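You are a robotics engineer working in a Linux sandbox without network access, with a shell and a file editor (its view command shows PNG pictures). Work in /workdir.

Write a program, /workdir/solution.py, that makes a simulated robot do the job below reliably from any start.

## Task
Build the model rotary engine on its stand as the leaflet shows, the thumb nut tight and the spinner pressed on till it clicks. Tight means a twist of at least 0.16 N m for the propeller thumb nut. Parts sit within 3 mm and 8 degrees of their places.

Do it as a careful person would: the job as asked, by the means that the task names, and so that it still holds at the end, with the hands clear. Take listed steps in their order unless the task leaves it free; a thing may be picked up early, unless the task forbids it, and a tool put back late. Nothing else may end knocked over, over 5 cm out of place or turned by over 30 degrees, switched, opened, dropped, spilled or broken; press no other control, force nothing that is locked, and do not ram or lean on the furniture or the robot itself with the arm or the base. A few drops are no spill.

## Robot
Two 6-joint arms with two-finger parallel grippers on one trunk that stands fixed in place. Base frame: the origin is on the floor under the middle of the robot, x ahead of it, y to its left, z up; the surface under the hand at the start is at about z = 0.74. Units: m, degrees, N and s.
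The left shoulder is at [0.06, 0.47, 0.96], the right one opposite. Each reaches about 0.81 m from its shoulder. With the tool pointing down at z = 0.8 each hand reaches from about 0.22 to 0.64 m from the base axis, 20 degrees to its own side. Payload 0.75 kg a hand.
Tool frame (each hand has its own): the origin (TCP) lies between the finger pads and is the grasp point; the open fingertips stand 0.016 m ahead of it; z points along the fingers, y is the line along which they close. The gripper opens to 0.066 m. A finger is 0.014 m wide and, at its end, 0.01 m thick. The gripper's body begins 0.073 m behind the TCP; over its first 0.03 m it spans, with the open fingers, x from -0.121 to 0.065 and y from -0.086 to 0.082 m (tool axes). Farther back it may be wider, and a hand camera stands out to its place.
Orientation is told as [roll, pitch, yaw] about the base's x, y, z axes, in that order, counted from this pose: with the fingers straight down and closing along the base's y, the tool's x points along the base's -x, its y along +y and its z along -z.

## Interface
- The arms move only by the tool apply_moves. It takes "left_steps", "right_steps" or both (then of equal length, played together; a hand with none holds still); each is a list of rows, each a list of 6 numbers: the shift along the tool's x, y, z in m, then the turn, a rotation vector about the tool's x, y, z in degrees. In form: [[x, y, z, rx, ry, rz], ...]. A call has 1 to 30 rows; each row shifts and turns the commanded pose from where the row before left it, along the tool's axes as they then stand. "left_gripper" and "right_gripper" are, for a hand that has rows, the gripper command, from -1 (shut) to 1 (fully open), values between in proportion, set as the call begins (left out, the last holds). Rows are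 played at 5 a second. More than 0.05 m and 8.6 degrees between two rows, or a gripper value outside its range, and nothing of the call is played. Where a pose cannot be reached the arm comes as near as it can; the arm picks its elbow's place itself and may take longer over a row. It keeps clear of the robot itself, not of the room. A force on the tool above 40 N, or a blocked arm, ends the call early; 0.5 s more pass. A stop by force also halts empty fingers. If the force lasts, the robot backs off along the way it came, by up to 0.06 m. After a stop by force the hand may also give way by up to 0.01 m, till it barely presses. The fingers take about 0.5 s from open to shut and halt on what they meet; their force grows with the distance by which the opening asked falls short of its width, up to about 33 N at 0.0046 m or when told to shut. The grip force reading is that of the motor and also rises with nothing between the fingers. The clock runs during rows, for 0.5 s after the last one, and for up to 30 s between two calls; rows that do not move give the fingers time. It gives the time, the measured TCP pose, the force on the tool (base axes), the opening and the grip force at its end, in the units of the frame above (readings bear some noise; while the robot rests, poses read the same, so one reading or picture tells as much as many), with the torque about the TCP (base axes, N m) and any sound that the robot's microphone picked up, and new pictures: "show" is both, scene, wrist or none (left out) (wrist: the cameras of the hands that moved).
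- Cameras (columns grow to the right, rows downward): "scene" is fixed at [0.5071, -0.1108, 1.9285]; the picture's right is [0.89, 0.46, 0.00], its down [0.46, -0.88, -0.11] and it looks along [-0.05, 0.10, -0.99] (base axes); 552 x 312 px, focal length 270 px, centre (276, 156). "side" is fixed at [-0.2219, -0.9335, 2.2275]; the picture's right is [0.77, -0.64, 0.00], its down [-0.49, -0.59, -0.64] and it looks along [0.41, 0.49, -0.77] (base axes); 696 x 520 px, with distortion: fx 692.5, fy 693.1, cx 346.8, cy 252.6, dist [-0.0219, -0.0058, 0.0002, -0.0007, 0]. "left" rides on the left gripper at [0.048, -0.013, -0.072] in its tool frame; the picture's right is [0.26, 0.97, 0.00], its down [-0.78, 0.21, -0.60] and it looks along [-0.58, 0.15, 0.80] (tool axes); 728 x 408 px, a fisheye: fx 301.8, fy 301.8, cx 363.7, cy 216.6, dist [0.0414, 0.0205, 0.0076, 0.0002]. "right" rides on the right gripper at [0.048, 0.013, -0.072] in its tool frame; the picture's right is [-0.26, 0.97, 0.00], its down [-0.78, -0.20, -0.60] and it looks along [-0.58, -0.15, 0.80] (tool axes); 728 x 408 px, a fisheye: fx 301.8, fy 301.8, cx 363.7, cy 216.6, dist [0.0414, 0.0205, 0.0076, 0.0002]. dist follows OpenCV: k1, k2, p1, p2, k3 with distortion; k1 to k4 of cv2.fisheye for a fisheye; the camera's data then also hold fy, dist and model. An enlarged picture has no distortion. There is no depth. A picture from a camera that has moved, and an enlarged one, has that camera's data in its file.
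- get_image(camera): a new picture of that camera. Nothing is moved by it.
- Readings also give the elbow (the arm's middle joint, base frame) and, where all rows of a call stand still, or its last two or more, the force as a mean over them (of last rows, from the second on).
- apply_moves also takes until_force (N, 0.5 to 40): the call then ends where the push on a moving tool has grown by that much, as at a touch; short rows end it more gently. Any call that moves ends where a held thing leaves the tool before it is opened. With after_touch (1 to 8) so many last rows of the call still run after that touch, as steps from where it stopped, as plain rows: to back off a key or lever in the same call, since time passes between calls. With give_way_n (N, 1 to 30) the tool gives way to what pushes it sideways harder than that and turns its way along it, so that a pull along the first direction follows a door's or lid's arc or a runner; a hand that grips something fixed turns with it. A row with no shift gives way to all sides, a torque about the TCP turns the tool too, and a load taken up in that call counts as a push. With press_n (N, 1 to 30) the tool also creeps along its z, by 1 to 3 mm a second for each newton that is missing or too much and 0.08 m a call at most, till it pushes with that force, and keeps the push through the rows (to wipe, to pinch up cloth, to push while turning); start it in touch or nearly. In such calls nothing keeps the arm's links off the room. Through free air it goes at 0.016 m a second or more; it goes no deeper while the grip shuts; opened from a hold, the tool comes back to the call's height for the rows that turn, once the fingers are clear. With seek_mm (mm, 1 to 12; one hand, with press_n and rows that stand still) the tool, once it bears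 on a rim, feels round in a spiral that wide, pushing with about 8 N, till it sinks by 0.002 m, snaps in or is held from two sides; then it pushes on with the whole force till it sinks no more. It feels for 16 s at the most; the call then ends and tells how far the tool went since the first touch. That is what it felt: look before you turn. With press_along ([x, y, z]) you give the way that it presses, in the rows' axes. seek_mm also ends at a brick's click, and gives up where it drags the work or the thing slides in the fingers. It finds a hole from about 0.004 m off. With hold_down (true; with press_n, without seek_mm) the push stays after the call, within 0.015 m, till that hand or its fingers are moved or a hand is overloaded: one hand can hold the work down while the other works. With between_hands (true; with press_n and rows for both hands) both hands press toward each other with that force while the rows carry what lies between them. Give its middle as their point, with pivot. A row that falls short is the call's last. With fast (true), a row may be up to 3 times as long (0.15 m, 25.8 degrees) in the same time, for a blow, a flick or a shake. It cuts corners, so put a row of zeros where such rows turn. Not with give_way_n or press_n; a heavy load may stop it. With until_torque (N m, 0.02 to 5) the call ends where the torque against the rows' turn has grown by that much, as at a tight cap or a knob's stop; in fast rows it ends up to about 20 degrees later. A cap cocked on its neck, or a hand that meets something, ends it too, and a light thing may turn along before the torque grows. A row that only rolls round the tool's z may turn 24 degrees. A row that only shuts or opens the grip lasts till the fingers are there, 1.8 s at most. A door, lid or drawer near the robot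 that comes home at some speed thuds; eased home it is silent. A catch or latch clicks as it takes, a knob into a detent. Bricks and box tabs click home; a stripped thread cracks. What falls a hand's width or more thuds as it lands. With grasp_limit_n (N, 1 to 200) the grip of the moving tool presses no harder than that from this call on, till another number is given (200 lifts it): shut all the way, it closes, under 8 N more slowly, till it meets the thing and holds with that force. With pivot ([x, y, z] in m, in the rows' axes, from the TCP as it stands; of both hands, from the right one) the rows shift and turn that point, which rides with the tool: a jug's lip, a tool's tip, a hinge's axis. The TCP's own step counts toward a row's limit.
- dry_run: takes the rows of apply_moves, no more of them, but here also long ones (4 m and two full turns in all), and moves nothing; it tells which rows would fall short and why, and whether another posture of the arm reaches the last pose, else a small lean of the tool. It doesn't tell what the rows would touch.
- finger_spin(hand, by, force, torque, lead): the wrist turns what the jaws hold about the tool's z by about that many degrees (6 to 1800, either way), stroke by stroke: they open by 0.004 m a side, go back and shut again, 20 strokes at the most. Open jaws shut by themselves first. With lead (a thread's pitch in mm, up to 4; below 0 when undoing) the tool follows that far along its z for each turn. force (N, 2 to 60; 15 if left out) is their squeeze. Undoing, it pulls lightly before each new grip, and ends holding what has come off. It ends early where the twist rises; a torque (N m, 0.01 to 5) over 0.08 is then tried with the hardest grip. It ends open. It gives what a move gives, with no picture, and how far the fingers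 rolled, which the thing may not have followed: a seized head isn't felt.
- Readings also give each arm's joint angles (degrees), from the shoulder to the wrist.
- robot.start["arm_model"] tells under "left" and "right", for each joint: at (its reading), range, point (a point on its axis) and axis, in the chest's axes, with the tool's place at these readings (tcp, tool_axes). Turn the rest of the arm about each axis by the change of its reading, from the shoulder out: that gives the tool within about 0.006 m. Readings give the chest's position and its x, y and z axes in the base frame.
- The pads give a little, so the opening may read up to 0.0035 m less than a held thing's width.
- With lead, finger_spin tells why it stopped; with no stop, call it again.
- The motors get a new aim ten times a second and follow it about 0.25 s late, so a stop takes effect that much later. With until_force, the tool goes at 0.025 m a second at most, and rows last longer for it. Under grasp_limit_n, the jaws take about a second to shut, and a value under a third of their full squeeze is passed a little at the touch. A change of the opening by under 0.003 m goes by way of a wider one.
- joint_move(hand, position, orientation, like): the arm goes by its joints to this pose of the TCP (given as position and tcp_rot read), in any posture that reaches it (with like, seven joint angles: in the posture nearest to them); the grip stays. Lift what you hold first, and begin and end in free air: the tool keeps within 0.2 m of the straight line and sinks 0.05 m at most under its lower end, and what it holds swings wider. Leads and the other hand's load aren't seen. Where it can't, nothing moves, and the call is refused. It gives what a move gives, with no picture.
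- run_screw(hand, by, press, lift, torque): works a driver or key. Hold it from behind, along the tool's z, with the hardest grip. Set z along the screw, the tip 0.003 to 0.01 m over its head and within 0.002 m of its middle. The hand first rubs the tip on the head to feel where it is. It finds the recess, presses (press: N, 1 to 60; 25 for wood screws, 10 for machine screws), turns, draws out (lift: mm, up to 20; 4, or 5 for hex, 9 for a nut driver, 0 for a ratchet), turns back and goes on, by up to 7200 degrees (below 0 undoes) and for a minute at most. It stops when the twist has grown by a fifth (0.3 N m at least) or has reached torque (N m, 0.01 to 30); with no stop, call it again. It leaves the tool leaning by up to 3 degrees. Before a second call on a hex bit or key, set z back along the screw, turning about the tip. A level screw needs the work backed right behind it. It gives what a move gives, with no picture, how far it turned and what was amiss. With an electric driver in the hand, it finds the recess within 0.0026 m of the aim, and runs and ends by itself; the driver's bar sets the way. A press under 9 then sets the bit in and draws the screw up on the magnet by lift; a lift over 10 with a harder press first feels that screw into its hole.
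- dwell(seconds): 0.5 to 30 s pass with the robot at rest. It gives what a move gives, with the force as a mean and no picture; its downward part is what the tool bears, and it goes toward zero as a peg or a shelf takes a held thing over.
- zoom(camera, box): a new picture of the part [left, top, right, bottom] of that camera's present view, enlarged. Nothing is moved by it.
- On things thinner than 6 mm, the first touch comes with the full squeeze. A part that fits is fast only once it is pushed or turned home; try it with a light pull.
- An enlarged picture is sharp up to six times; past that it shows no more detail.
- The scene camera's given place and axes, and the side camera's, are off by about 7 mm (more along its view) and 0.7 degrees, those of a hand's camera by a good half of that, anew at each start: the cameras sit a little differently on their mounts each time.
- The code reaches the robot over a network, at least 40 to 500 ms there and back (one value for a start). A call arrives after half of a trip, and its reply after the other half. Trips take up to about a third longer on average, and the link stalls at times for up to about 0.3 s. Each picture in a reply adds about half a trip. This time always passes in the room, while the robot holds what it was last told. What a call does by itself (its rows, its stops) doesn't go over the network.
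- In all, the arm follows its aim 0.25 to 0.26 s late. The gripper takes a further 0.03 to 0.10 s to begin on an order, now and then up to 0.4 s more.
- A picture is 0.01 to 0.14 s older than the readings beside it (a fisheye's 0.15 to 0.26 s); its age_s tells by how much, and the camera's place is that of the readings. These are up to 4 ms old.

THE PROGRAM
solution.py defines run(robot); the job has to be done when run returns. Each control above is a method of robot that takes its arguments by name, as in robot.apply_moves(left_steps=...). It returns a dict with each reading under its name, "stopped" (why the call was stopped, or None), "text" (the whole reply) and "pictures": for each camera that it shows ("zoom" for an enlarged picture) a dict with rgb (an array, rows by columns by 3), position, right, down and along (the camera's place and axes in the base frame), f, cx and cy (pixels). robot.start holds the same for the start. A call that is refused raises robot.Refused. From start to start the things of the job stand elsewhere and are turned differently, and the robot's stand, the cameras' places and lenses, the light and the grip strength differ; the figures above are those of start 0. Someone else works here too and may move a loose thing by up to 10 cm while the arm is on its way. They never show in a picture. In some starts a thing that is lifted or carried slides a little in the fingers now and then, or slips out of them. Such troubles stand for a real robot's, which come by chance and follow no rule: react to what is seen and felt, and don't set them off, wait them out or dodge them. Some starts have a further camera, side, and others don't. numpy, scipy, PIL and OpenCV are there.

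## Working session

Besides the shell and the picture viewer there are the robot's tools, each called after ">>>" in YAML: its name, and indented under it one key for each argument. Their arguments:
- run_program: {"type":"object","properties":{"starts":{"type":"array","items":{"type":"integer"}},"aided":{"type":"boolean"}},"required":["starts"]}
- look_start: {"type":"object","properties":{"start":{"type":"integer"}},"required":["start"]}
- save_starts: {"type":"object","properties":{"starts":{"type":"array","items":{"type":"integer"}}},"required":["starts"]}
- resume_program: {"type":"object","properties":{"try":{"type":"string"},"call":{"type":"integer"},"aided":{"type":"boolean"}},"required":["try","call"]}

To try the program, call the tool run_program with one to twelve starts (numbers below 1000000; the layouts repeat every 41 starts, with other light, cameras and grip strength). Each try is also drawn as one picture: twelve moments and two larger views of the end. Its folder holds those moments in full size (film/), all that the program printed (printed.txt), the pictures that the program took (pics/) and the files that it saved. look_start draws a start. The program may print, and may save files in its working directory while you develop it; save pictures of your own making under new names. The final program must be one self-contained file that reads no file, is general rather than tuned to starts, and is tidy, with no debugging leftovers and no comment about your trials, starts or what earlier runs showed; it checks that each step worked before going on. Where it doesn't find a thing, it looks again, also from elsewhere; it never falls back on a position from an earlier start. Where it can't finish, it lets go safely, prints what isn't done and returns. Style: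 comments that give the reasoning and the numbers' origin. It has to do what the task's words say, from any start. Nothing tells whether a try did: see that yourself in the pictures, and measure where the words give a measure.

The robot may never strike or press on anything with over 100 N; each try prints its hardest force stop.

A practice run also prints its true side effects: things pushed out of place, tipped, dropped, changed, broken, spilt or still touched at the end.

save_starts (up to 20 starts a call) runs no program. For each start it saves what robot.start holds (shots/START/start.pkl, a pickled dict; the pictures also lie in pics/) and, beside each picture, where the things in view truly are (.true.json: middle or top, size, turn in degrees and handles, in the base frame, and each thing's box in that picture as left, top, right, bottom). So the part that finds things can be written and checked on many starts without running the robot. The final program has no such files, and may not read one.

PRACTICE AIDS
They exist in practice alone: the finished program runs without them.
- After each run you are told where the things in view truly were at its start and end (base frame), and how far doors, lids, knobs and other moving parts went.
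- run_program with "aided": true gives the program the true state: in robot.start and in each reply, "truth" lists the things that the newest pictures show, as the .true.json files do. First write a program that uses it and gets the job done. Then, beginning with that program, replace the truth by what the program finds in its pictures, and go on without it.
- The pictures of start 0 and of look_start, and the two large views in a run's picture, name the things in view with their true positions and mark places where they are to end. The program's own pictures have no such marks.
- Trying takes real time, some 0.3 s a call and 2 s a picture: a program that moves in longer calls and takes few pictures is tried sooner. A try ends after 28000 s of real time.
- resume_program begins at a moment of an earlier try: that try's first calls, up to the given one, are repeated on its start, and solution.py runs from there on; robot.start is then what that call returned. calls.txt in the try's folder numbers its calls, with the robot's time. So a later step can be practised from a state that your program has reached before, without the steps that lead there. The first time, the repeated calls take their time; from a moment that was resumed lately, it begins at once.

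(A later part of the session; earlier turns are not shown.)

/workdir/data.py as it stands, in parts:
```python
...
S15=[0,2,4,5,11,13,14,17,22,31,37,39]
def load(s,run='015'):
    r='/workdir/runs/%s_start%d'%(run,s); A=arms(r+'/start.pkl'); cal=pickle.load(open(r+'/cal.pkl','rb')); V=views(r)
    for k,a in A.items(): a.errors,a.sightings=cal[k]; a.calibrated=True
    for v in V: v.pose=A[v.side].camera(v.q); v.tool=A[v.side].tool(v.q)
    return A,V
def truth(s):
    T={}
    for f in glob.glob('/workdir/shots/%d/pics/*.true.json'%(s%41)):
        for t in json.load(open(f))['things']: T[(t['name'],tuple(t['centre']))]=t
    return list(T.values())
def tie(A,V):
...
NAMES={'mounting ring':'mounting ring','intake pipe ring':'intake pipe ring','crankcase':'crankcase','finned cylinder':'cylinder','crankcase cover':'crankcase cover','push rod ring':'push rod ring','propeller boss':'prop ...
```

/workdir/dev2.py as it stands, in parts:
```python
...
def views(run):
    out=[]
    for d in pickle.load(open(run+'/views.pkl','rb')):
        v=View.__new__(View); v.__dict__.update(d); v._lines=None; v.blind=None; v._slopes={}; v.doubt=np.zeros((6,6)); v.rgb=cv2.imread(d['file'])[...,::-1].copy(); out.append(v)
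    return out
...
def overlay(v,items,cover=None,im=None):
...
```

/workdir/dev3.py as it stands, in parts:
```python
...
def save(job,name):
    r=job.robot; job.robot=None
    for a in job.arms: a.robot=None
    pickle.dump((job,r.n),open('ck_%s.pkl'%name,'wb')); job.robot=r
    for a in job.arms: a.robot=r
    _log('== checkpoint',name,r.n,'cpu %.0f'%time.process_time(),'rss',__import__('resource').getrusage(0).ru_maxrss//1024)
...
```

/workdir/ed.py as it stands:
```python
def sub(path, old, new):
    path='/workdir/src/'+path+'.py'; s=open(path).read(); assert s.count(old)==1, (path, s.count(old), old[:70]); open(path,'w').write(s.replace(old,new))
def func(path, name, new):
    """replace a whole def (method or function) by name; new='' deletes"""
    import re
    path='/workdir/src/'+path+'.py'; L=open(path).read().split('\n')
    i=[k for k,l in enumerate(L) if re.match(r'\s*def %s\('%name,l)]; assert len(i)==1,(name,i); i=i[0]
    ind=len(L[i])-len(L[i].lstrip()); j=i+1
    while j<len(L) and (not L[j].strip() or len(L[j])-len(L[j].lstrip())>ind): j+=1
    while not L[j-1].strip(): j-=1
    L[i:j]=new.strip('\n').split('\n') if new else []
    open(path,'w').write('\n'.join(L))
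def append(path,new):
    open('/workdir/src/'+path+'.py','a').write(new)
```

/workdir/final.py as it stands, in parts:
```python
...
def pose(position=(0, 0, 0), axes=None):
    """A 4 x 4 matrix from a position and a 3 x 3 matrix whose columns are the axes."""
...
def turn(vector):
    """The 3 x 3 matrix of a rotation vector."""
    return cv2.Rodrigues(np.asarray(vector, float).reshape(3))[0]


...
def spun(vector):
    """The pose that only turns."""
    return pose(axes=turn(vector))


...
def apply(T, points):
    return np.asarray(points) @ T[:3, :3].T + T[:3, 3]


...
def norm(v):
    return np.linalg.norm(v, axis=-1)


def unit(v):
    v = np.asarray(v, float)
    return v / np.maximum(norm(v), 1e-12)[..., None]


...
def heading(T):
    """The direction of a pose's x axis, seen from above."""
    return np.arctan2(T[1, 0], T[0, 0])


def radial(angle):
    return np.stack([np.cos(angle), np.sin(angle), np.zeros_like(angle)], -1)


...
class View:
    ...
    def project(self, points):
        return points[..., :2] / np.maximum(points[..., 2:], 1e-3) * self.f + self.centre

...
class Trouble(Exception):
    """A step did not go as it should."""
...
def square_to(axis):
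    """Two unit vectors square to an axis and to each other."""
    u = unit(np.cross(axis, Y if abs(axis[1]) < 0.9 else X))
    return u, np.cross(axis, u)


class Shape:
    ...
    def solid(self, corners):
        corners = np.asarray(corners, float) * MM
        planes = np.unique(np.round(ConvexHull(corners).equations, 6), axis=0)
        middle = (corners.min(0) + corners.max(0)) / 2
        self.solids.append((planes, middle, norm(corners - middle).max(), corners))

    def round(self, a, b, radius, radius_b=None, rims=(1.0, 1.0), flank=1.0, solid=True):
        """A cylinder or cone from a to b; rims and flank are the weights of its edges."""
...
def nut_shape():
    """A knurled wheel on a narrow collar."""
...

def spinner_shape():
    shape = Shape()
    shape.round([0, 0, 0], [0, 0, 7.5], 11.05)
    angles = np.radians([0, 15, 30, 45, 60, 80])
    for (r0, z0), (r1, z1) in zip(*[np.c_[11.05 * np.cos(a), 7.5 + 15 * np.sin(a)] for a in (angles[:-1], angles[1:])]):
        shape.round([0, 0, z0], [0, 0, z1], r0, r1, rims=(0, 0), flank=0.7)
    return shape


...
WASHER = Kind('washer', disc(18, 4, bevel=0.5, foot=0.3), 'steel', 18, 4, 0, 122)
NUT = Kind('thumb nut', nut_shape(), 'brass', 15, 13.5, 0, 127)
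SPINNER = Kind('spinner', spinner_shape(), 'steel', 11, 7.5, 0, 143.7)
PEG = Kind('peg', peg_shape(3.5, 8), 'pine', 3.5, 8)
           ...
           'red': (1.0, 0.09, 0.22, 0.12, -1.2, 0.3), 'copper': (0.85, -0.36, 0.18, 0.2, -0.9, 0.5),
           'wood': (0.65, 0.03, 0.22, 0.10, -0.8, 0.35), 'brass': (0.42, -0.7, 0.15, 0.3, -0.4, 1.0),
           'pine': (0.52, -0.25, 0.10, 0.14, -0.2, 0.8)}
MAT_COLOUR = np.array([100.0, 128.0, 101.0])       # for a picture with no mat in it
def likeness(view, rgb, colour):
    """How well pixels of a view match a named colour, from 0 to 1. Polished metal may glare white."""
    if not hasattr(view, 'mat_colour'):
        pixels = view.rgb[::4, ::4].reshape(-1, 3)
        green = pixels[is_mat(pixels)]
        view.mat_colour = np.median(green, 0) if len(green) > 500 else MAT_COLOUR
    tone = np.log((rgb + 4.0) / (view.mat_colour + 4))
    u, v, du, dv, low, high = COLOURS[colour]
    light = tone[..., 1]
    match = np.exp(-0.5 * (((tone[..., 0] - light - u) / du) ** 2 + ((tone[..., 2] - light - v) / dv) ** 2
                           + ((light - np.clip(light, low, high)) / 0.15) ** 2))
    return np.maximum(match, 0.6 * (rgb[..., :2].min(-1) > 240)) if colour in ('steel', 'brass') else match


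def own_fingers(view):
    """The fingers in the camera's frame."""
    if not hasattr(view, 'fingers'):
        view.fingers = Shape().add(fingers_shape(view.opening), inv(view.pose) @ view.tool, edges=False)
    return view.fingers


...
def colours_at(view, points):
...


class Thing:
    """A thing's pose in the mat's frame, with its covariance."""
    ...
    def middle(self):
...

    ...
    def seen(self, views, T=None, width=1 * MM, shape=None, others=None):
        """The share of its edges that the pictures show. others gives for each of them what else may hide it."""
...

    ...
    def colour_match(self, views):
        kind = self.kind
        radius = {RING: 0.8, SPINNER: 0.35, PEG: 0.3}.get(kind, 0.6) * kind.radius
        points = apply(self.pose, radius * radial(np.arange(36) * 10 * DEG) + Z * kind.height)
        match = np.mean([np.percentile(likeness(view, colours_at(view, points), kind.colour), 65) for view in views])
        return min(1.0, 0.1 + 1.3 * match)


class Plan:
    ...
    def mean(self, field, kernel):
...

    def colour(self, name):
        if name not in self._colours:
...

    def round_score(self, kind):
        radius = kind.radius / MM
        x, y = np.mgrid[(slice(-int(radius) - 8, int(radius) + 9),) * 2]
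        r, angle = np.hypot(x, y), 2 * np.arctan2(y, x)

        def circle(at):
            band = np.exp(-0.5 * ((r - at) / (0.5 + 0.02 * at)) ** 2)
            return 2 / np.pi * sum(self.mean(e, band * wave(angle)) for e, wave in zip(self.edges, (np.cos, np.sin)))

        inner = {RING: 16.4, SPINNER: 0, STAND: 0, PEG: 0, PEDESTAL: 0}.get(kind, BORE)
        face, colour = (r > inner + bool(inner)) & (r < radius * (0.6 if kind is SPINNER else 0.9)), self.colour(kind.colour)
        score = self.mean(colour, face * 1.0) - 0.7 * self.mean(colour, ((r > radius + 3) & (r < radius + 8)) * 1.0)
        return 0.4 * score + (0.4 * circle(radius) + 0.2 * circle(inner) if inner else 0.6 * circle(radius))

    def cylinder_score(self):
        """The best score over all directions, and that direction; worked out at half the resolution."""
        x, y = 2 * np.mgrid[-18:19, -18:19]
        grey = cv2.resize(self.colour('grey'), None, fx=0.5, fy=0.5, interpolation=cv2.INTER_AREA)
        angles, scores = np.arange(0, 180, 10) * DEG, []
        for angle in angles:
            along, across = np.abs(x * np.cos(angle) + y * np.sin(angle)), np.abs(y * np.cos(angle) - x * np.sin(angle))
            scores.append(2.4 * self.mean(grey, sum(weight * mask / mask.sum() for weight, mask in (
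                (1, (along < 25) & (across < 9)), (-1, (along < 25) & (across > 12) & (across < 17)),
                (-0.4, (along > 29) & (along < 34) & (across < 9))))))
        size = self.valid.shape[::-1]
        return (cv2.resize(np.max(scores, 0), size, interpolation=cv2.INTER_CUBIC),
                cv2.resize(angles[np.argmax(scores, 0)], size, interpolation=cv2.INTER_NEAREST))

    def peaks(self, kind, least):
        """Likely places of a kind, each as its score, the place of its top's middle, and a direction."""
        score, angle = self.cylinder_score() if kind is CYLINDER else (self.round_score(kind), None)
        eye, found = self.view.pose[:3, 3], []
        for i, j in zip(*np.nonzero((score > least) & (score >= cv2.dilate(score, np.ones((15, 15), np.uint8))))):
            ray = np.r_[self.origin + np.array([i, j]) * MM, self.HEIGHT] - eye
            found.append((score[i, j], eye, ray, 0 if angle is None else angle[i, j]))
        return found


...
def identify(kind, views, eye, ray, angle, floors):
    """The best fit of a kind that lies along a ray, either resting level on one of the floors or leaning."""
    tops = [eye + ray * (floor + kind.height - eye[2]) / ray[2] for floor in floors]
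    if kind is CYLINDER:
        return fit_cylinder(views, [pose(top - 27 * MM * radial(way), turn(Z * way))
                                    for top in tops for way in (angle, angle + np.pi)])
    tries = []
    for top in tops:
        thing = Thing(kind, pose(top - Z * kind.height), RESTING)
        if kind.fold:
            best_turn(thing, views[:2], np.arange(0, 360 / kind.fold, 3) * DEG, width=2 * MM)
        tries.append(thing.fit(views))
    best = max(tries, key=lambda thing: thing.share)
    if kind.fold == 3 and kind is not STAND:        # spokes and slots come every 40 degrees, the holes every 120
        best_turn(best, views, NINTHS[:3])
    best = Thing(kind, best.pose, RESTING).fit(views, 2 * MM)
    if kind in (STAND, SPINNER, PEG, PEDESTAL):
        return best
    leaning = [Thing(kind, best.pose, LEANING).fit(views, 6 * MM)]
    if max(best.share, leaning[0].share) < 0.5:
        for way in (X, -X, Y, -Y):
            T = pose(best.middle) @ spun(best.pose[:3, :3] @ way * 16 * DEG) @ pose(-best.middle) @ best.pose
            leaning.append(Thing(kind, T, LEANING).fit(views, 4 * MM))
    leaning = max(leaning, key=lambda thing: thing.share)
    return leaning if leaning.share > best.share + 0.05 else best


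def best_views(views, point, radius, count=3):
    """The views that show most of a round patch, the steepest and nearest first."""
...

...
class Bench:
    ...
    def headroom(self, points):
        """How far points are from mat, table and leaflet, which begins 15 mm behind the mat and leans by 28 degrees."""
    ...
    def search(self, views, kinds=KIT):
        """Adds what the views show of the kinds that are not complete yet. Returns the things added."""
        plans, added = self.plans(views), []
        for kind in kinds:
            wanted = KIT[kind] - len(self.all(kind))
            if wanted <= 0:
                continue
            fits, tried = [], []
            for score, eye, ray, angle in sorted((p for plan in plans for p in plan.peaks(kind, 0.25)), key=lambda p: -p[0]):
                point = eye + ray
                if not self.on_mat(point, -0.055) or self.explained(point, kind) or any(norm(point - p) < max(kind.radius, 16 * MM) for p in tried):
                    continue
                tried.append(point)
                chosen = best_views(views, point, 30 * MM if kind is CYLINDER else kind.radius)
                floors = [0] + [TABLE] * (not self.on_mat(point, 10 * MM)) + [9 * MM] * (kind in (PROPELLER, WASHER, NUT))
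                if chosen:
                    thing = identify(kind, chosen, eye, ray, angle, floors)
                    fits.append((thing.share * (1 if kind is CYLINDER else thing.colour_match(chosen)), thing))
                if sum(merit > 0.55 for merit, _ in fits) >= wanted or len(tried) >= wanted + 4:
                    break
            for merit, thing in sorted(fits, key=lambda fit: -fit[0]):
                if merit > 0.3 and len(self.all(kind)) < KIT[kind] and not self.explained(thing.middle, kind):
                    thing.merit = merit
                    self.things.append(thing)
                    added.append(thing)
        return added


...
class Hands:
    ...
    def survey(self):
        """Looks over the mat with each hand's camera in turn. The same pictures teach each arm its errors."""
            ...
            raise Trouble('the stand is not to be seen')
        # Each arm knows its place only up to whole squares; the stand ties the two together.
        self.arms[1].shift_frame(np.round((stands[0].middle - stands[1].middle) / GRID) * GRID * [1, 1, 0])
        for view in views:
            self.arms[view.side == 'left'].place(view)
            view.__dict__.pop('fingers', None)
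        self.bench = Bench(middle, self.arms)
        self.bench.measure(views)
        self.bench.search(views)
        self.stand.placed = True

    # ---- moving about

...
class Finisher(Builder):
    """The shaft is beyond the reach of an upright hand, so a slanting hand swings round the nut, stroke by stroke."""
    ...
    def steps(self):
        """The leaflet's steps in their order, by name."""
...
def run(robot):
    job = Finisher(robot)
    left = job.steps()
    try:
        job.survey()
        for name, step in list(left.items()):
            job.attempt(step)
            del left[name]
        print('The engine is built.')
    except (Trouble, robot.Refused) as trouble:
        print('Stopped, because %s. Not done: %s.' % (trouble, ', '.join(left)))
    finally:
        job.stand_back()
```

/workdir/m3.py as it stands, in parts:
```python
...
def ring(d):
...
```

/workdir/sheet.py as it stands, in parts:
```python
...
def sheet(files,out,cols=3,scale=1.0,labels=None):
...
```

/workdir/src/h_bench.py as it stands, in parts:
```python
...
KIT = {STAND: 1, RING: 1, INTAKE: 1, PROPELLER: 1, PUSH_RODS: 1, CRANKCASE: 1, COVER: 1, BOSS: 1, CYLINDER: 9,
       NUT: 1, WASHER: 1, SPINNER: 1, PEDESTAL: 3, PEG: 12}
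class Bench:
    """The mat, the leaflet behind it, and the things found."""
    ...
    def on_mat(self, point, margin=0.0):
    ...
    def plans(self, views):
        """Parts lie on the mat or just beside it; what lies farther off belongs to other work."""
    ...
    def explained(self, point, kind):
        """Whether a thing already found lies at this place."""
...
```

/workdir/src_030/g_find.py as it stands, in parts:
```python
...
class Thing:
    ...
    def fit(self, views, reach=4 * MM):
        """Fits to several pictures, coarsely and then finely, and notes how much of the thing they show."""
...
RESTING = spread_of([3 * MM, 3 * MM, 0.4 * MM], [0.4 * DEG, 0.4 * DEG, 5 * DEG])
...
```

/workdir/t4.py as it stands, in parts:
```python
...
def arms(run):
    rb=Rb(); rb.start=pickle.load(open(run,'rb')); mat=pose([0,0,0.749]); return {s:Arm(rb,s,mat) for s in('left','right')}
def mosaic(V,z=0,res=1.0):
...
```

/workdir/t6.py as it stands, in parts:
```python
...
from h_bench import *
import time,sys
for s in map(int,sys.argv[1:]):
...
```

```bash
cd /workdir; sed -i 's/Arm(rb,s,mat)/Arm(rb,s,mat,[])/' t4.py; sed -i 's/^import time,sys/import time,sys; HOOKS["log"]=lambda *a,**k:0/' t6.py; (python3 t6.py 0 2 4 5 11 13 > /tmp/t6a 2>&1 & python3 t6.py 14 17 22 31 37 39 > /tmp/t6b 2>&1; wait); cat /tmp/t6a /tmp/t6b | cut -c1-220
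```

```text
0 42s tie [-0.04 -0.31  0.67] minmerit 0.36 thum: wash:0.87/z8/t0 spin:0.36/z0/t0 0 4 
    ['propeller boss [-1.  1.  4.] yaw0 t0/16 m0.64']
2 41s tie [ 0.75  0.37 -1.49] minmerit 0.36 thum:0.76/z1/t1 wash:0.88/z8/t0 spin:0.36/z0/t0 1 4 
    ['finned cylinde [-2.  3. -9.] yaw0 t0/0 m0.81']
4 45s tie [-0.17  0.17  0.26] minmerit 0.49 thum:0.67/z0/t0 wash:0.89/z0/t0 spin:0.49/z0/t0 1 4 
    []
5 56s tie [0.3  0.1  0.01] minmerit 0.43 thum:0.49/z0/t0 wash:0.79/z9/t0 spin:0.49/z0/t0 1 3 
    ['wooden propell [-4.  0.  1.] yaw-3 t0/31 m0.43']
11 48s tie [-0.41 -0.12  1.32] minmerit 0.49 thum:0.82/z0/t0 wash:0.89/z8/t0 spin:0.49/z0/t0 1 5 
    ['finned cylinde [3. 1. 5.] yaw0 t0/90 m0.71']
13 41s tie [ 0.04 -0.19 -0.07] minmerit 0.32 thum:0.95/z-3/t8 wash:0.85/z8/t0 spin:0.32/z0/t0 1 6 
    ['finned cylinde [-2. -3.  4.] yaw0 t0/90 m0.78', 'finned cylinde [-1. -1.  1.] yaw180 t0/45 m0.61']
14 35s tie [ 0.38 -0.19  0.01] minmerit 0.37 thum:0.87/z0/t0 wash:0.88/z0/t0 spin:0.37/z1/t0 0 6 
    []
17 43s tie [-0.28  0.49  0.13] minmerit 0.70 thum:0.70/z0/t0 wash:0.86/z8/t0 spin: 1 5 
    []
22 56s tie [-0.37 -0.04  0.71] minmerit 0.49 thum:0.78/z0/t0 wash:0.87/z8/t0 spin:0.49/z0/t0 1 4 
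    ['finned cylinde [-2.  3. -9.] yaw-1 t0/0 m0.85', 'MISS wooden propeller t16']
31 48s tie [ 0.36  0.09 -0.63] minmerit 0.38 thum:0.88/z0/t0 wash:0.87/z8/t0 spin:0.38/z0/t0 1 3 
    ['propeller boss [-0.  2.  2.] yaw0 t0/21 m0.53']
37 48s tie [ 0.4   0.43 -0.95] minmerit 0.48 thum:0.92/z-9/t14 wash:0.84/z9/t0 spin:0.48/z0/t0 0 2 
    []
39 52s tie [ 0.58 -0.64 -0.  ] minmerit 0.33 thum:0.83/z1/t0 wash:0.33/z-9/t0 spin:0.35/z1/t0 1 3 
    ['finned cylinde [ 0. -4.  4.] yaw0 t0/90 m0.77', 'propeller boss [ 0. -1. -4.] yaw0 t9/0 m0.86']
```

```bash
cd /workdir; cat > t13.py <<'EOF'
from data import *
from h_bench import *
HOOKS['log']=lambda *a,**k:0
ims=[];lab=[]
for s in S15:
    A,V=load(s); d=None
    things=pickle.load(open('v/things%d.pkl'%s,'rb'))
    sp=[t for t in things if t[0]=='spinner']
    if not sp: continue
    T=sp[0][1]; V=[v for v in V if v.tag=='survey' and v.side=='right']; ch=best_views(V,T[:3,3],0.011)
    for v in ch[:1]:
        t=Thing(SPINNER,T,RESTING).fit([v]); c=v.project(apply(inv(v.pose),t.middle)); r=int(22*MM*v.f/norm(v.pose[:3,3]-t.middle))
        for im in (v.rgb,overlay(v,[(SPINNER.sketch,inv(v.pose)@t.pose)],own_fingers(v))):
            ims.append(cv2.resize(cv2.getRectSubPix(np.ascontiguousarray(im),(2*r,2*r),tuple(map(float,c))),(240,240),interpolation=cv2.INTER_CUBIC)); lab.append('%d %.2f c%.2f'%(s,t.share,t.colour_match([v])))
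sheet(ims,'v/a.png',6,1,lab)
EOF
python3 t13.py
```

```text
(no output)
```

View /workdir/v/a.png

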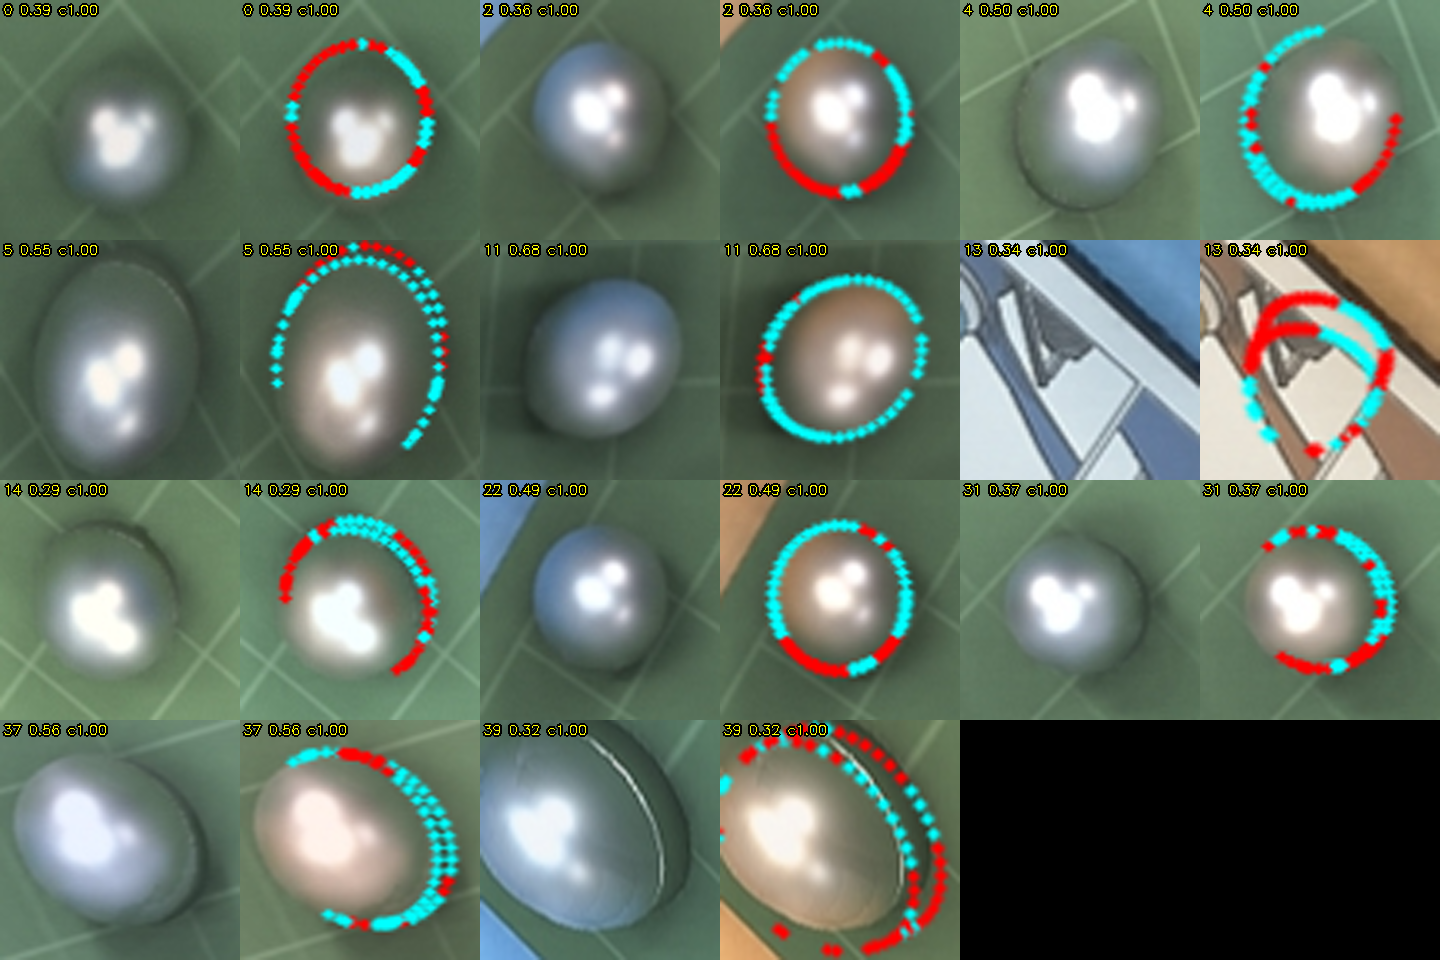

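```bash
cd /workdir; cat > /tmp/e2.py <<'EOF'
from ed import *
func('e_parts','spinner_shape','''class SpinnerShape(Shape):
    """Half an egg on a low drum."""

    FOOT, RADII = Z * 7.5, np.array([11.05, 11.05, 15])

    def __init__(self):
        super().__init__()
        self.round(0 * Z, self.FOOT, self.RADII[0])
        self.solid([self.FOOT + self.RADII * (radial(way) * np.cos(up) + Z * np.sin(up))
                    for way in np.arange(0, 360, 24) * DEG for up in np.arange(0, 81, 20) * DEG])

    def outline(self, eye):
        """Scaled by its radii the egg is a ball, whose outline is a circle."""
        e, angles = (eye / MM - self.FOOT) / self.RADII, np.arange(60)[:, None] * 6 * DEG
        u, v = square_to(unit(e))
        points = e / (e @ e) + np.sqrt(max(1 - 1 / (e @ e), 0)) * (u * np.cos(angles) + v * np.sin(angles))
        egg = (self.FOOT + points * self.RADII) * MM, unit((v * np.cos(angles) - u * np.sin(angles)) * self.RADII), np.full(60, 0.8)
        return [np.r_[drum, more[points[:, 2] > 0]] for drum, more in zip(super().outline(eye), egg)]
''')
sub('e_parts',"spinner_shape(), 'steel'","SpinnerShape(), 'steel'")
sub('g_find',"    def cylinder_score(self):",'''    def glint_score(self):
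        r = np.hypot(*np.mgrid[-13:14, -13:14])
        light = np.log(self.rgb[..., 2].astype(np.float32) + 20)
        return glint([self.mean(light, (np.abs(r - at) < 2) * 1.0) for at in GLINT_RINGS]) * self.valid

    def cylinder_score(self):''')
sub('g_find',"        score, angle = self.cylinder_score() if kind is CYLINDER else (self.round_score(kind), None)\n","        score, angle = self.cylinder_score() if kind is CYLINDER else (self.glint_score() if kind is SPINNER else self.round_score(kind), None)\n")
sub('g_find',"inner = {RING: 16.4, SPINNER: 0, STAND: 0,","inner = {RING: 16.4, STAND: 0,")
sub('g_find',"(r < radius * (0.6 if kind is SPINNER else 0.9))","(r < 0.9 * radius)")
sub('g_find',"def own_fingers(view):",'''# The polished spinner mirrors the mat at its rim, and shows best by the lamps' glints, which fade outward.
GLINT_HEIGHT, GLINT_RINGS = 18 * MM, (2, 6, 10.5)


def glint(rings):
    """A score from the log brightness on those three rings."""
    return 2 * np.minimum(rings[0] - rings[1], 1.5 * (rings[1] - rings[2]))


def own_fingers(view):''')
sub('g_find','''        radius = {RING: 0.8, SPINNER: 0.35, PEG: 0.3}.get(kind, 0.6) * kind.radius
''','''        if kind is SPINNER:     # its edges are faint, so a good glint counts for more than a full match
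            circle = apply(self.pose, Z * GLINT_HEIGHT) + np.multiply.outer(GLINT_RINGS, radial(np.arange(24) * 15 * DEG)) * MM
            rings = [[np.log(colours_at(view, points)[:, 2] + 20.0).mean() for points in circle] for view in views]
            return np.clip(4 * glint(np.mean(rings, 0)), 0, 1.6)
        radius = {RING: 0.8, PEG: 0.3}.get(kind, 0.6) * kind.radius
''')
sub('g_find',"    tops = [eye + ray * (floor + kind.height - eye[2]) / ray[2] for floor in floors]","    height = GLINT_HEIGHT if kind is SPINNER else kind.height\n    tops = [eye + ray * (floor + height - eye[2]) / ray[2] for floor in floors]")
sub('g_find',"pose(top - Z * kind.height), RESTING)","pose(top - Z * height), RESTING)")
EOF
python3 /tmp/e2.py; cat > t13.py <<'EOF'
from data import *
from h_bench import *
HOOKS['log']=lambda *a,**k:0
ims=[];lab=[]
for s in map(int,sys.argv[1:]):
    A,V=load(s); tie(A,V); V=[v for v in V if v.tag=='survey']; b=Bench(V[0].mid)
    K={k.name:k for k in KIT}
    b.things=[Thing(K[t[0]],t[1],t[2]) for t in pickle.load(open('v/things%d.pkl'%s,'rb')) if t[0] not in('spinner','peg','pedestal')]
    pk=sorted((p for plan in b.plans(V) for p in plan.peaks(SPINNER,0.2)),key=lambda p:-p[0]); out=[]; seen=[]
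    for sc,eye,ray,_ in pk:
        p=eye+ray
        if not b.on_mat(p,-0.055) or b.explained(p,SPINNER) or any(norm(p-q)<0.016 for q in seen): continue
        seen.append(p); ch=best_views(V,p,0.011)
        if not ch: continue
        t=identify(SPINNER,ch,eye,ray,0,[0]); out.append('%.2f: %.2f*%.2f @%s'%(sc,t.share,t.colour_match(ch),(t.middle[:2]/MM).round()))
        if len(out)==1:
            v=ch[0]; c=v.project(apply(inv(v.pose),t.middle)); r=int(22*MM*v.f/norm(v.pose[:3,3]-t.middle))
            ims.append(cv2.resize(cv2.getRectSubPix(np.ascontiguousarray(overlay(v,[(SPINNER.sketch,inv(v.pose)@t.pose)],own_fingers(v))),(2*r,2*r),tuple(map(float,c))),(200,200))); lab.append(str(s))
        if len(out)==4: break
    print(s,' | '.join(out))
sheet(ims,'v/a.png',6,1,lab)
EOF
python3 t13.py 0 2 4 5 11 13 14 17 22 31 37 39
```

```text
0 2.21: 0.24*0.00 @[368. 210.] | 1.09: 0.10*0.00 @[ 661. -221.] | 1.07: 0.12*0.00 @[360. -29.] | 1.01: 0.36*1.60 @[ 354. -192.]
2 2.36: 0.12*0.00 @[362. 228.] | 1.35: 0.03*0.07 @[672. 255.] | 1.27: 0.14*0.32 @[373.   9.] | 1.16: 0.12*0.00 @[ 613. -152.]
4 1.42: 0.40*1.60 @[330.   2.] | 1.28: 0.19*0.00 @[310. 123.] | 1.26: 0.14*0.16 @[684.  18.] | 1.20: 0.11*0.00 @[661.  -9.]
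5 2.18: 0.12*0.00 @[401. 170.] | 1.10: 0.06*0.00 @[713. -64.] | 1.10: 0.04*0.00 @[705.  69.] | 1.09: 0.04*0.00 @[711. 152.]
11 2.91: 0.17*0.00 @[431. 607.] | 2.26: 0.03*0.00 @[660. 603.] | 2.25: 0.05*0.00 @[629. 604.] | 2.18: 0.05*0.00 @[587. 606.]
13 2.34: 0.11*0.00 @[681. 229.] | 1.85: 0.15*0.57 @[442.  26.] | 1.57: 0.09*0.00 @[720. 240.] | 1.45: 0.04*0.00 @[ 739. -197.]
14 2.42: 0.30*0.00 @[370. 232.] | 1.52: 0.08*0.00 @[658. 214.] | 1.28: 0.06*0.33 @[674. 192.] | 1.14: 0.19*0.32 @[610. 228.]
17 1.93: 0.13*0.00 @[661. 170.] | 1.17: 0.03*0.07 @[456. -29.] | 1.15: 0.11*0.00 @[720.  77.] | 1.09: 0.06*0.00 @[727. 144.]
22 2.33: 0.29*0.00 @[410. 150.] | 1.29: 0.09*0.00 @[697. 132.] | 1.20: 0.15*0.00 @[723. 120.] | 1.04: 0.09*0.35 @[700.  -5.]
31 1.38: 0.21*0.00 @[418. 298.] | 1.24: 0.07*0.41 @[747.  88.] | 1.18: 0.23*0.00 @[429. 111.] | 1.13: 0.10*0.00 @[652.  92.]
37 2.12: 0.21*0.00 @[250.  80.] | 2.05: 0.12*0.00 @[568. 282.] | 1.30: 0.13*0.00 @[319. 290.] | 1.08: 0.21*0.00 @[374. 539.]
39 2.38: 0.11*0.11 @[357. 226.] | 2.21: 0.14*0.16 @[602. 217.] | 2.00: 0.25*0.06 @[339.  19.] | 1.46: 0.13*0.00 @[ 633. -195.]
```

View /workdir/v/a.png

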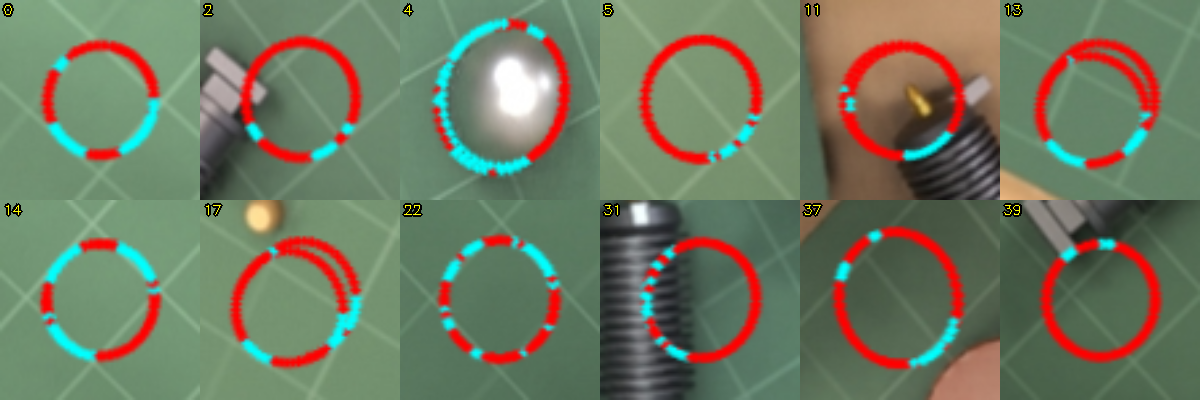

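```bash
cd /workdir; python3 - <<'EOF'
from ed import *
func('g_find','glint_score','''    def glint_score(self):
        r = np.hypot(*np.mgrid[-13:14, -13:14])
        light = np.log(self.rgb[..., 2].astype(np.float32) + 20)
        return (glint([self.mean(light, (np.abs(r - at) < 2) * 1.0) for at in GLINT_RINGS])
                * cv2.erode(self.valid, np.uint8(r < 12), borderValue=0) * (self.mean(self.colour('steel'), (r < 4) * 1.0) > 0.3))
''')
EOF
python3 t13.py 0 2 4 5 11 13 14 17 22 31 37 39
```

```text
0 1.01: 0.36*1.60 @[ 354. -192.] | 0.63: 0.15*0.26 @[ 683. -100.] | 0.62: 0.20*1.47 @[ 689. -118.] | 0.58: 0.04*0.17 @[539.  98.]
2 0.98: 0.34*1.60 @[ 367. -386.] | 0.72: 0.05*0.93 @[563. 106.] | 0.59: 0.17*0.00 @[ 689. -140.] | 0.59: 0.19*0.64 @[ 686. -160.]
4 0.84: 0.40*1.60 @[330.   2.] | 0.67: 0.20*0.42 @[682. -71.] | 0.64: 0.10*0.85 @[679. 157.] | 0.62: 0.16*1.02 @[683. -51.]
5 0.83: 0.08*0.12 @[ 745. -218.] | 0.79: 0.11*1.05 @[605.  73.] | 0.75: 0.45*1.60 @[ 525. -120.] | 0.70: 0.14*1.60 @[ 725. -184.]
11 0.88: 0.10*0.23 @[693. -72.] | 0.83: 0.53*1.60 @[ 444. -244.] | 0.63: 0.10*0.00 @[573. 461.] | 0.62: 0.18*0.41 @[678. -60.]
13 0.94: 0.38*1.60 @[ 415. -328.] | 0.77: 0.08*0.00 @[623.  97.] | 0.66: 0.18*1.60 @[ 750. -194.] | 0.64: 0.06*0.00 @[726.  64.]
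14 0.94: 0.10*1.54 @[ 692. -106.] | 0.85: 0.35*1.60 @[402. -77.] | 0.69: 0.18*0.52 @[677. -95.] | 0.66: 0.15*0.19 @[672. -77.]
17 0.92: 0.29*1.60 @[ 434. -299.] | 0.68: 0.16*1.46 @[ 743. -155.] | 0.65: 0.16*1.60 @[ 751. -177.] | 0.63: 0.03*0.89 @[620.  59.]
22 1.00: 0.54*1.60 @[ 387. -432.] | 0.92: 0.05*1.60 @[ 739. -195.] | 0.70: 0.05*0.46 @[605.  61.] | 0.69: 0.14*0.33 @[ 715. -158.]
31 0.84: 0.36*1.60 @[ 392. -167.] | 0.65: 0.14*0.97 @[630. 188.] | 0.57: 0.09*0.25 @[743. 253.] | 0.57: 0.07*0.76 @[740. 176.]
37 0.83: 0.34*1.60 @[ 408. -263.] | 0.67: 0.12*1.54 @[644.  28.] | 0.58: 0.11*1.60 @[278. -31.] | 0.58: 0.08*1.44 @[629. 141.]
39 0.89: 0.61*1.60 @[ 625. -183.] | 0.76: 0.17*1.31 @[ 404. -333.] | 0.66: 0.11*0.00 @[ 433. -334.] | 0.61: 0.06*0.46 @[669.  68.]
```

View /workdir/v/a.png

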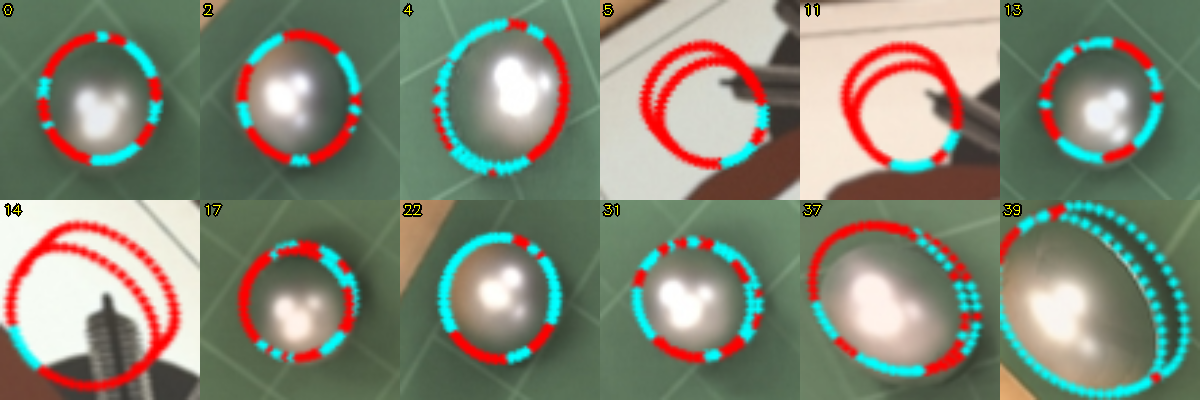

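```bash
cd /workdir; python3 - <<'EOF'
from ed import *
sub('h_bench',"                if not self.on_mat(point, -0.055) or self.explained(point, kind) or any(norm(point - p) < max(kind.radius, 16 * MM) for p in tried):\n",
"                if (not self.on_mat(point, -0.055) or self.headroom(point) < 0 or self.explained(point, kind)\n                        or any(norm(point - p) < max(kind.radius, 16 * MM) for p in tried)):\n")
sub('g_find','''    if max(best.share, leaning[0].share) < 0.5:
        for way in (X, -X, Y, -Y):
            T = pose(best.middle) @ spun(best.pose[:3, :3] @ way * 16 * DEG) @ pose(-best.middle) @ best.pose
            leaning.append(Thing(kind, T, LEANING).fit(views, 4 * MM))
''','''    if max(best.share, leaning[0].share) < 0.68 and best.colour_match(views) > 0.5:
        # It may lie over the mat's edge or on another thing, so other heights along the ray are tried too.
        seeds = [pose(eye + ray * (height + up * MM - eye[2]) / ray[2], turn(way * lean * DEG)) @ pose(-Z * height, best.pose[:3, :3])
                 for lean, ups in ((9, (-6, 0, 6, 12)), (18, (-5, 1, 7, 13, 19)), (30, (-2, 4, 10, 16, 22))) for up in ups
                 for way in radial(heading(best.pose) + np.arange(8) * 45 * DEG)]
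        seeds.sort(key=lambda T: -best.seen(views[:2], T, 1.5 * MM))
        leaning += [Thing(kind, T, LEANING).fit(views, 4 * MM) for T in seeds[:4]]
''')
EOF
(python3 t6.py 0 2 4 5 11 13 > /tmp/t6a 2>&1 & python3 t6.py 14 17 22 31 37 39 > /tmp/t6b 2>&1; wait); cat /tmp/t6a /tmp/t6b | sed 's/tie \[[^]]*\]//; s/.finned cylinde [^m]*m0....,*//g' | paste - - | cut -c1-220
```

```text
0 33s  minmerit 0.57 thum: wash:0.87/z8/t0 spin:0.57/z0/t0 0 4 	    []
2 29s  minmerit 0.54 thum:0.76/z1/t1 wash:0.88/z8/t0 spin:0.54/z0/t0 1 4 	    []
4 33s  minmerit 0.64 thum:0.67/z0/t0 wash:0.89/z0/t0 spin:0.64/z0/t0 1 4 	    []
5 29s  minmerit 0.49 thum:0.49/z0/t0 wash:0.79/z9/t0 spin:0.72/z0/t0 1 3 	    ['wooden propell [-2. -0. -7.] yaw-2 t29/31 m0.61']
11 41s  minmerit 0.61 thum:0.82/z0/t0 wash:0.89/z8/t0 spin:0.84/z0/t0 1 5 	    []
13 36s  minmerit 0.60 thum:0.95/z-3/t8 wash:0.85/z8/t0 spin:0.60/z0/t0 1 6 	    [ ]
14 29s  minmerit 0.57 thum:0.87/z0/t0 wash:0.88/z0/t0 spin:0.57/z0/t0 0 6 	    []
17 31s  minmerit 0.46 thum:0.70/z0/t0 wash:0.86/z8/t0 spin:0.46/z0/t0 1 5 	    []
22 38s  minmerit 0.73 thum:0.78/z0/t0 wash:0.87/z8/t0 spin:0.86/z0/t0 1 4 	    [ 'MISS wooden propeller t16']
31 39s  minmerit 0.53 thum:0.88/z0/t0 wash:0.87/z8/t0 spin:0.58/z0/t0 1 3 	    ['propeller boss [-0.  2.  2.] yaw0 t0/21 m0.53']
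37 37s  minmerit 0.55 thum:0.92/z-9/t14 wash:0.84/z9/t0 spin:0.55/z1/t0 0 2 	    []
39 42s  minmerit 0.54 thum:0.83/z1/t0 wash: spin:0.97/z1/t0 1 3 	    [ 'propeller boss [ 0. -1. -4.] yaw0 t9/0 m0.86']
```

```bash
cd /workdir; cat > t14.py <<'EOF'
from data import *
from h_bench import *
HOOKS['log']=lambda *a,**k:0
ims=[];lab=[]
K={k.name:k for k in KIT}
for s,name in ((22,'propeller'),(5,'propeller'),(31,'propeller boss'),(39,'propeller boss'),(0,'thumb nut'),(39,'washer')):
    A,V=load(s); tie(A,V); V=[v for v in V if v.tag=='survey']; b=Bench(V[0].mid)
    th=[Thing(K[t[0]],t[1],t[2]) for t in pickle.load(open('v/things%d.pkl'%s,'rb'))]
    Tt=truth(s); ring=[t for t in Tt if t['name']=='mounting ring'][0]; off=[t for t in th if t.kind is RING][0].middle-ring['centre']
    c=[np.array(t['centre'])+off for t in Tt if NAMES[t['name']]==name]
    if not c:
        from t4 import mosaic
        pl=b.plans(V); pk=sorted((p for plan in pl for p in plan.peaks(K[name],0.1)),key=lambda p:-p[0]); b.things=[t for t in th if t.kind not in(PEG,PEDESTAL)]
        pk=[p for p in pk if not b.explained(p[1]+p[2],K[name]) and b.headroom(p[1]+p[2])>0]; c=[pk[0][1]+pk[0][2]]; print(s,name,[(round(float(p[0]),2),((p[1]+p[2])[:2]/MM).round()) for p in pk[:3]],b.middle)
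    for v in best_views(V,c[0],0.02)[:2]:
        p=v.project(apply(inv(v.pose),c[0])); r=int((110 if name=='propeller' else 50)*MM*v.f/norm(v.pose[:3,3]-c[0]))
        ims.append(cv2.resize(cv2.getRectSubPix(np.ascontiguousarray(overlay(v,[(t.kind.sketch,inv(v.pose)@t.pose) for t in th if t.kind.name==name],own_fingers(v))),(2*r,2*r),tuple(map(float,p))),(330,330),interpolation=cv2.INTER_AREA)); lab.append('%d %s'%(s,name))
sheet(ims,'v/a.png',4,1,lab)
EOF
python3 t14.py
```

```text
0 thumb nut [(0.63, array([ 349., -242.])), (0.23, array([275., -88.])), (0.23, array([ 210., -375.]))] [0.47 0.   0.  ]
39 washer [(0.32, array([ 420., -334.])), (0.27, array([242.,   2.])), (0.26, array([ 202., -359.]))] [0.46 0.02 0.  ]
```

View /workdir/v/a.png

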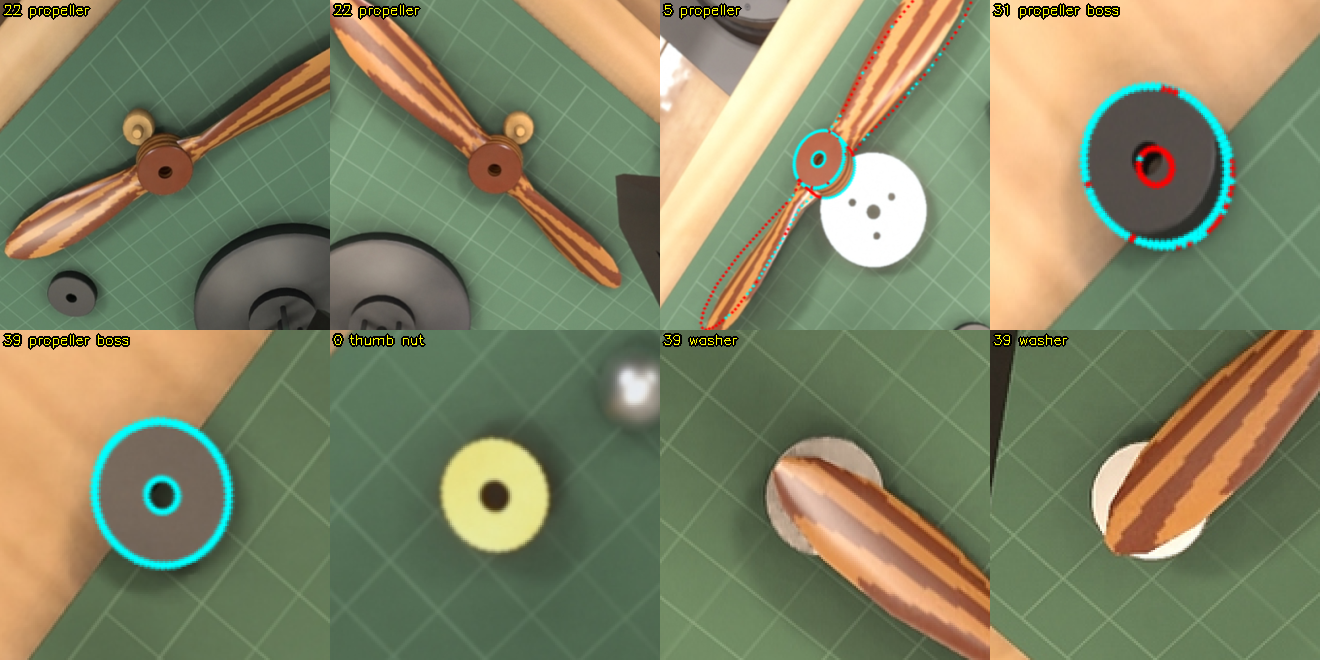

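```bash
cd /workdir; cat > t15.py <<'EOF'
from data import *
from h_bench import *
HOOKS['log']=lambda *a,**k:0
K={k.name:k for k in KIT}
for s,name in ((22,'propeller'),(0,'thumb nut'),(5,'thumb nut')):
    A,V=load(s); tie(A,V); V=[v for v in V if v.tag=='survey']; b=Bench(V[0].mid); kind=K[name]
    b.things=[Thing(K[t[0]],t[1],t[2]) for t in pickle.load(open('v/things%d.pkl'%s,'rb')) if t[0] not in(name,'peg','pedestal')]
    pk=sorted((p for plan in b.plans(V) for p in plan.peaks(kind,0.1)),key=lambda p:-p[0]); seen=[]
    for sc,eye,ray,_ in pk:
        p=eye+ray
        if not b.on_mat(p,-0.055) or b.headroom(p)<0 or any(norm(p-q)<0.016 for q in seen): continue
        seen.append(p); ch=best_views(V,p,kind.radius)
        if not ch: continue
        t=identify(kind,ch,eye,ray,0,[0,0.009]); pts=apply(t.pose,0.6*kind.radius*radial(np.arange(36)*10*DEG)+Z*kind.height)
        tone=[np.log((np.median(colours_at(v,pts),0)+4)/(v.mat_colour+4)) for v in ch]
        print(s,name,'%.2f: %.2f*%.2f'%(sc,t.share,t.colour_match(ch)),(t.middle/MM).round(),b.explained(p,kind),'tilt %.0f'%(t.tilt/DEG),[(np.r_[x[0]-x[1],x[2]-x[1],x[1]],np.median(colours_at(v,pts),0)) for x,v in zip(tone,ch)][:2])
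        if len(seen)==2: break
EOF
python3 t15.py | sed 's/array//g'
```

```text
22 propeller 0.51: 0.50*0.10 [ 460. -375.    7.] True tilt 1 [(([0.23, 0.25, 0.74]), ([255., 255., 253.])), (([0.23, 0.25, 0.74]), ([255., 255., 255.]))]
22 propeller 0.44: 0.63*0.40 [407. -20.  12.] False tilt 17 [(([ 0.83, -0.16, -0.45]), ([133.5,  75. ,  50. ])), (([ 0.83, -0.14, -0.62]), ([144. ,  77. ,  51.5]))]
0 thumb nut 0.63: 0.89*0.33 [ 349. -242.    7.] False tilt 0 [(([ 0.27, -0.21,  0.62]), ([232., 229., 144.]))]
0 thumb nut 0.48: 0.34*0.49 [ 420. -335.    6.] True tilt 0 [(([0.25, 0.24, 0.67]), ([255., 255., 255.])), (([0.24, 0.26, 0.65]), ([232., 236., 240.]))]
5 thumb nut 0.74: 0.85*0.58 [446. -11.   7.] False tilt 0 [(([ 0.21, -0.19,  0.45]), ([245., 235., 150.])), (([ 0.31, -0.4 ,  0.38]), ([252. , 228.5, 121. ]))]
5 thumb nut 0.43: 0.34*0.49 [ 460. -375.    7.] True tilt 0 [(([0.18, 0.27, 0.63]), ([234., 244., 251.])), (([0.2 , 0.22, 0.44]), ([255., 255., 255.]))]
```

```bash
cd /workdir; python3 - <<'EOF'
from ed import *
sub('g_find',"'wood': (0.65, 0.03, 0.22, 0.10, -0.8, 0.35), 'brass': (0.42, -0.7, 0.15, 0.3, -0.4, 1.0),\n           'pine'","'wood': (0.72, -0.03, 0.22, 0.15, -0.9, 0.35), 'brass': (0.42, -0.7, 0.15, 0.3, -0.4, 1.0),\n           'bright brass': (0.36, -0.52, 0.17, 0.32, -0.5, 1.2), 'pine'")
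sub('g_find',"if colour in ('steel', 'brass')","if colour == 'steel' or 'brass' in colour")
sub('g_find',"min(1.0, 0.1 + 1.3 * match)","min(1.0, 0.2 + 1.3 * match)")
sub('e_parts',"nut_shape(), 'brass'","nut_shape(), 'bright brass'")
sub('j_hands',"        self.bench.search(views)\n","        self.bench.search(views)\n        if not self.bench.all(STAND):\n            raise Trouble('the stand is not to be seen')\n")
sub('l_top',"""    job = Finisher(robot)
    left = job.steps()
    try:
        job.survey()
        save(job, 'survey')  #dev
        for name, step in list(left.items()):""","""    job = Finisher(robot)
    left = job.steps()
    try:
        job.survey()
        save(job, 'survey')  #dev
        for name, step in list(left.items()):""")
EOF
python3 t15.py | sed 's/array//g' | cut -c1-70; python3 -c "from dev3 import *; print(Finisher)"; free -m | head -2
```

```text
22 propeller 0.61: 0.64*1.00 [407. -20.  12.] False tilt 17 [(([ 0.83,
22 propeller 0.51: 0.50*0.20 [ 460. -375.    7.] True tilt 1 [(([0.23,
0 thumb nut 0.77: 0.89*0.94 [ 349. -242.    7.] False tilt 0 [(([ 0.27
0 thumb nut 0.47: 0.40*0.62 [ 424. -335.    8.] True tilt 31 [(([0.25,
5 thumb nut 0.87: 0.85*1.00 [446. -11.   7.] False tilt 0 [(([ 0.21, -
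5 thumb nut 0.42: 0.34*0.61 [ 460. -375.    7.] True tilt 0 [(([0.18, 
<class 'l_top.Finisher'>
               total        used        free      shared  buff/cache   available
Mem:            3987         380        3456          13         377        3607
```

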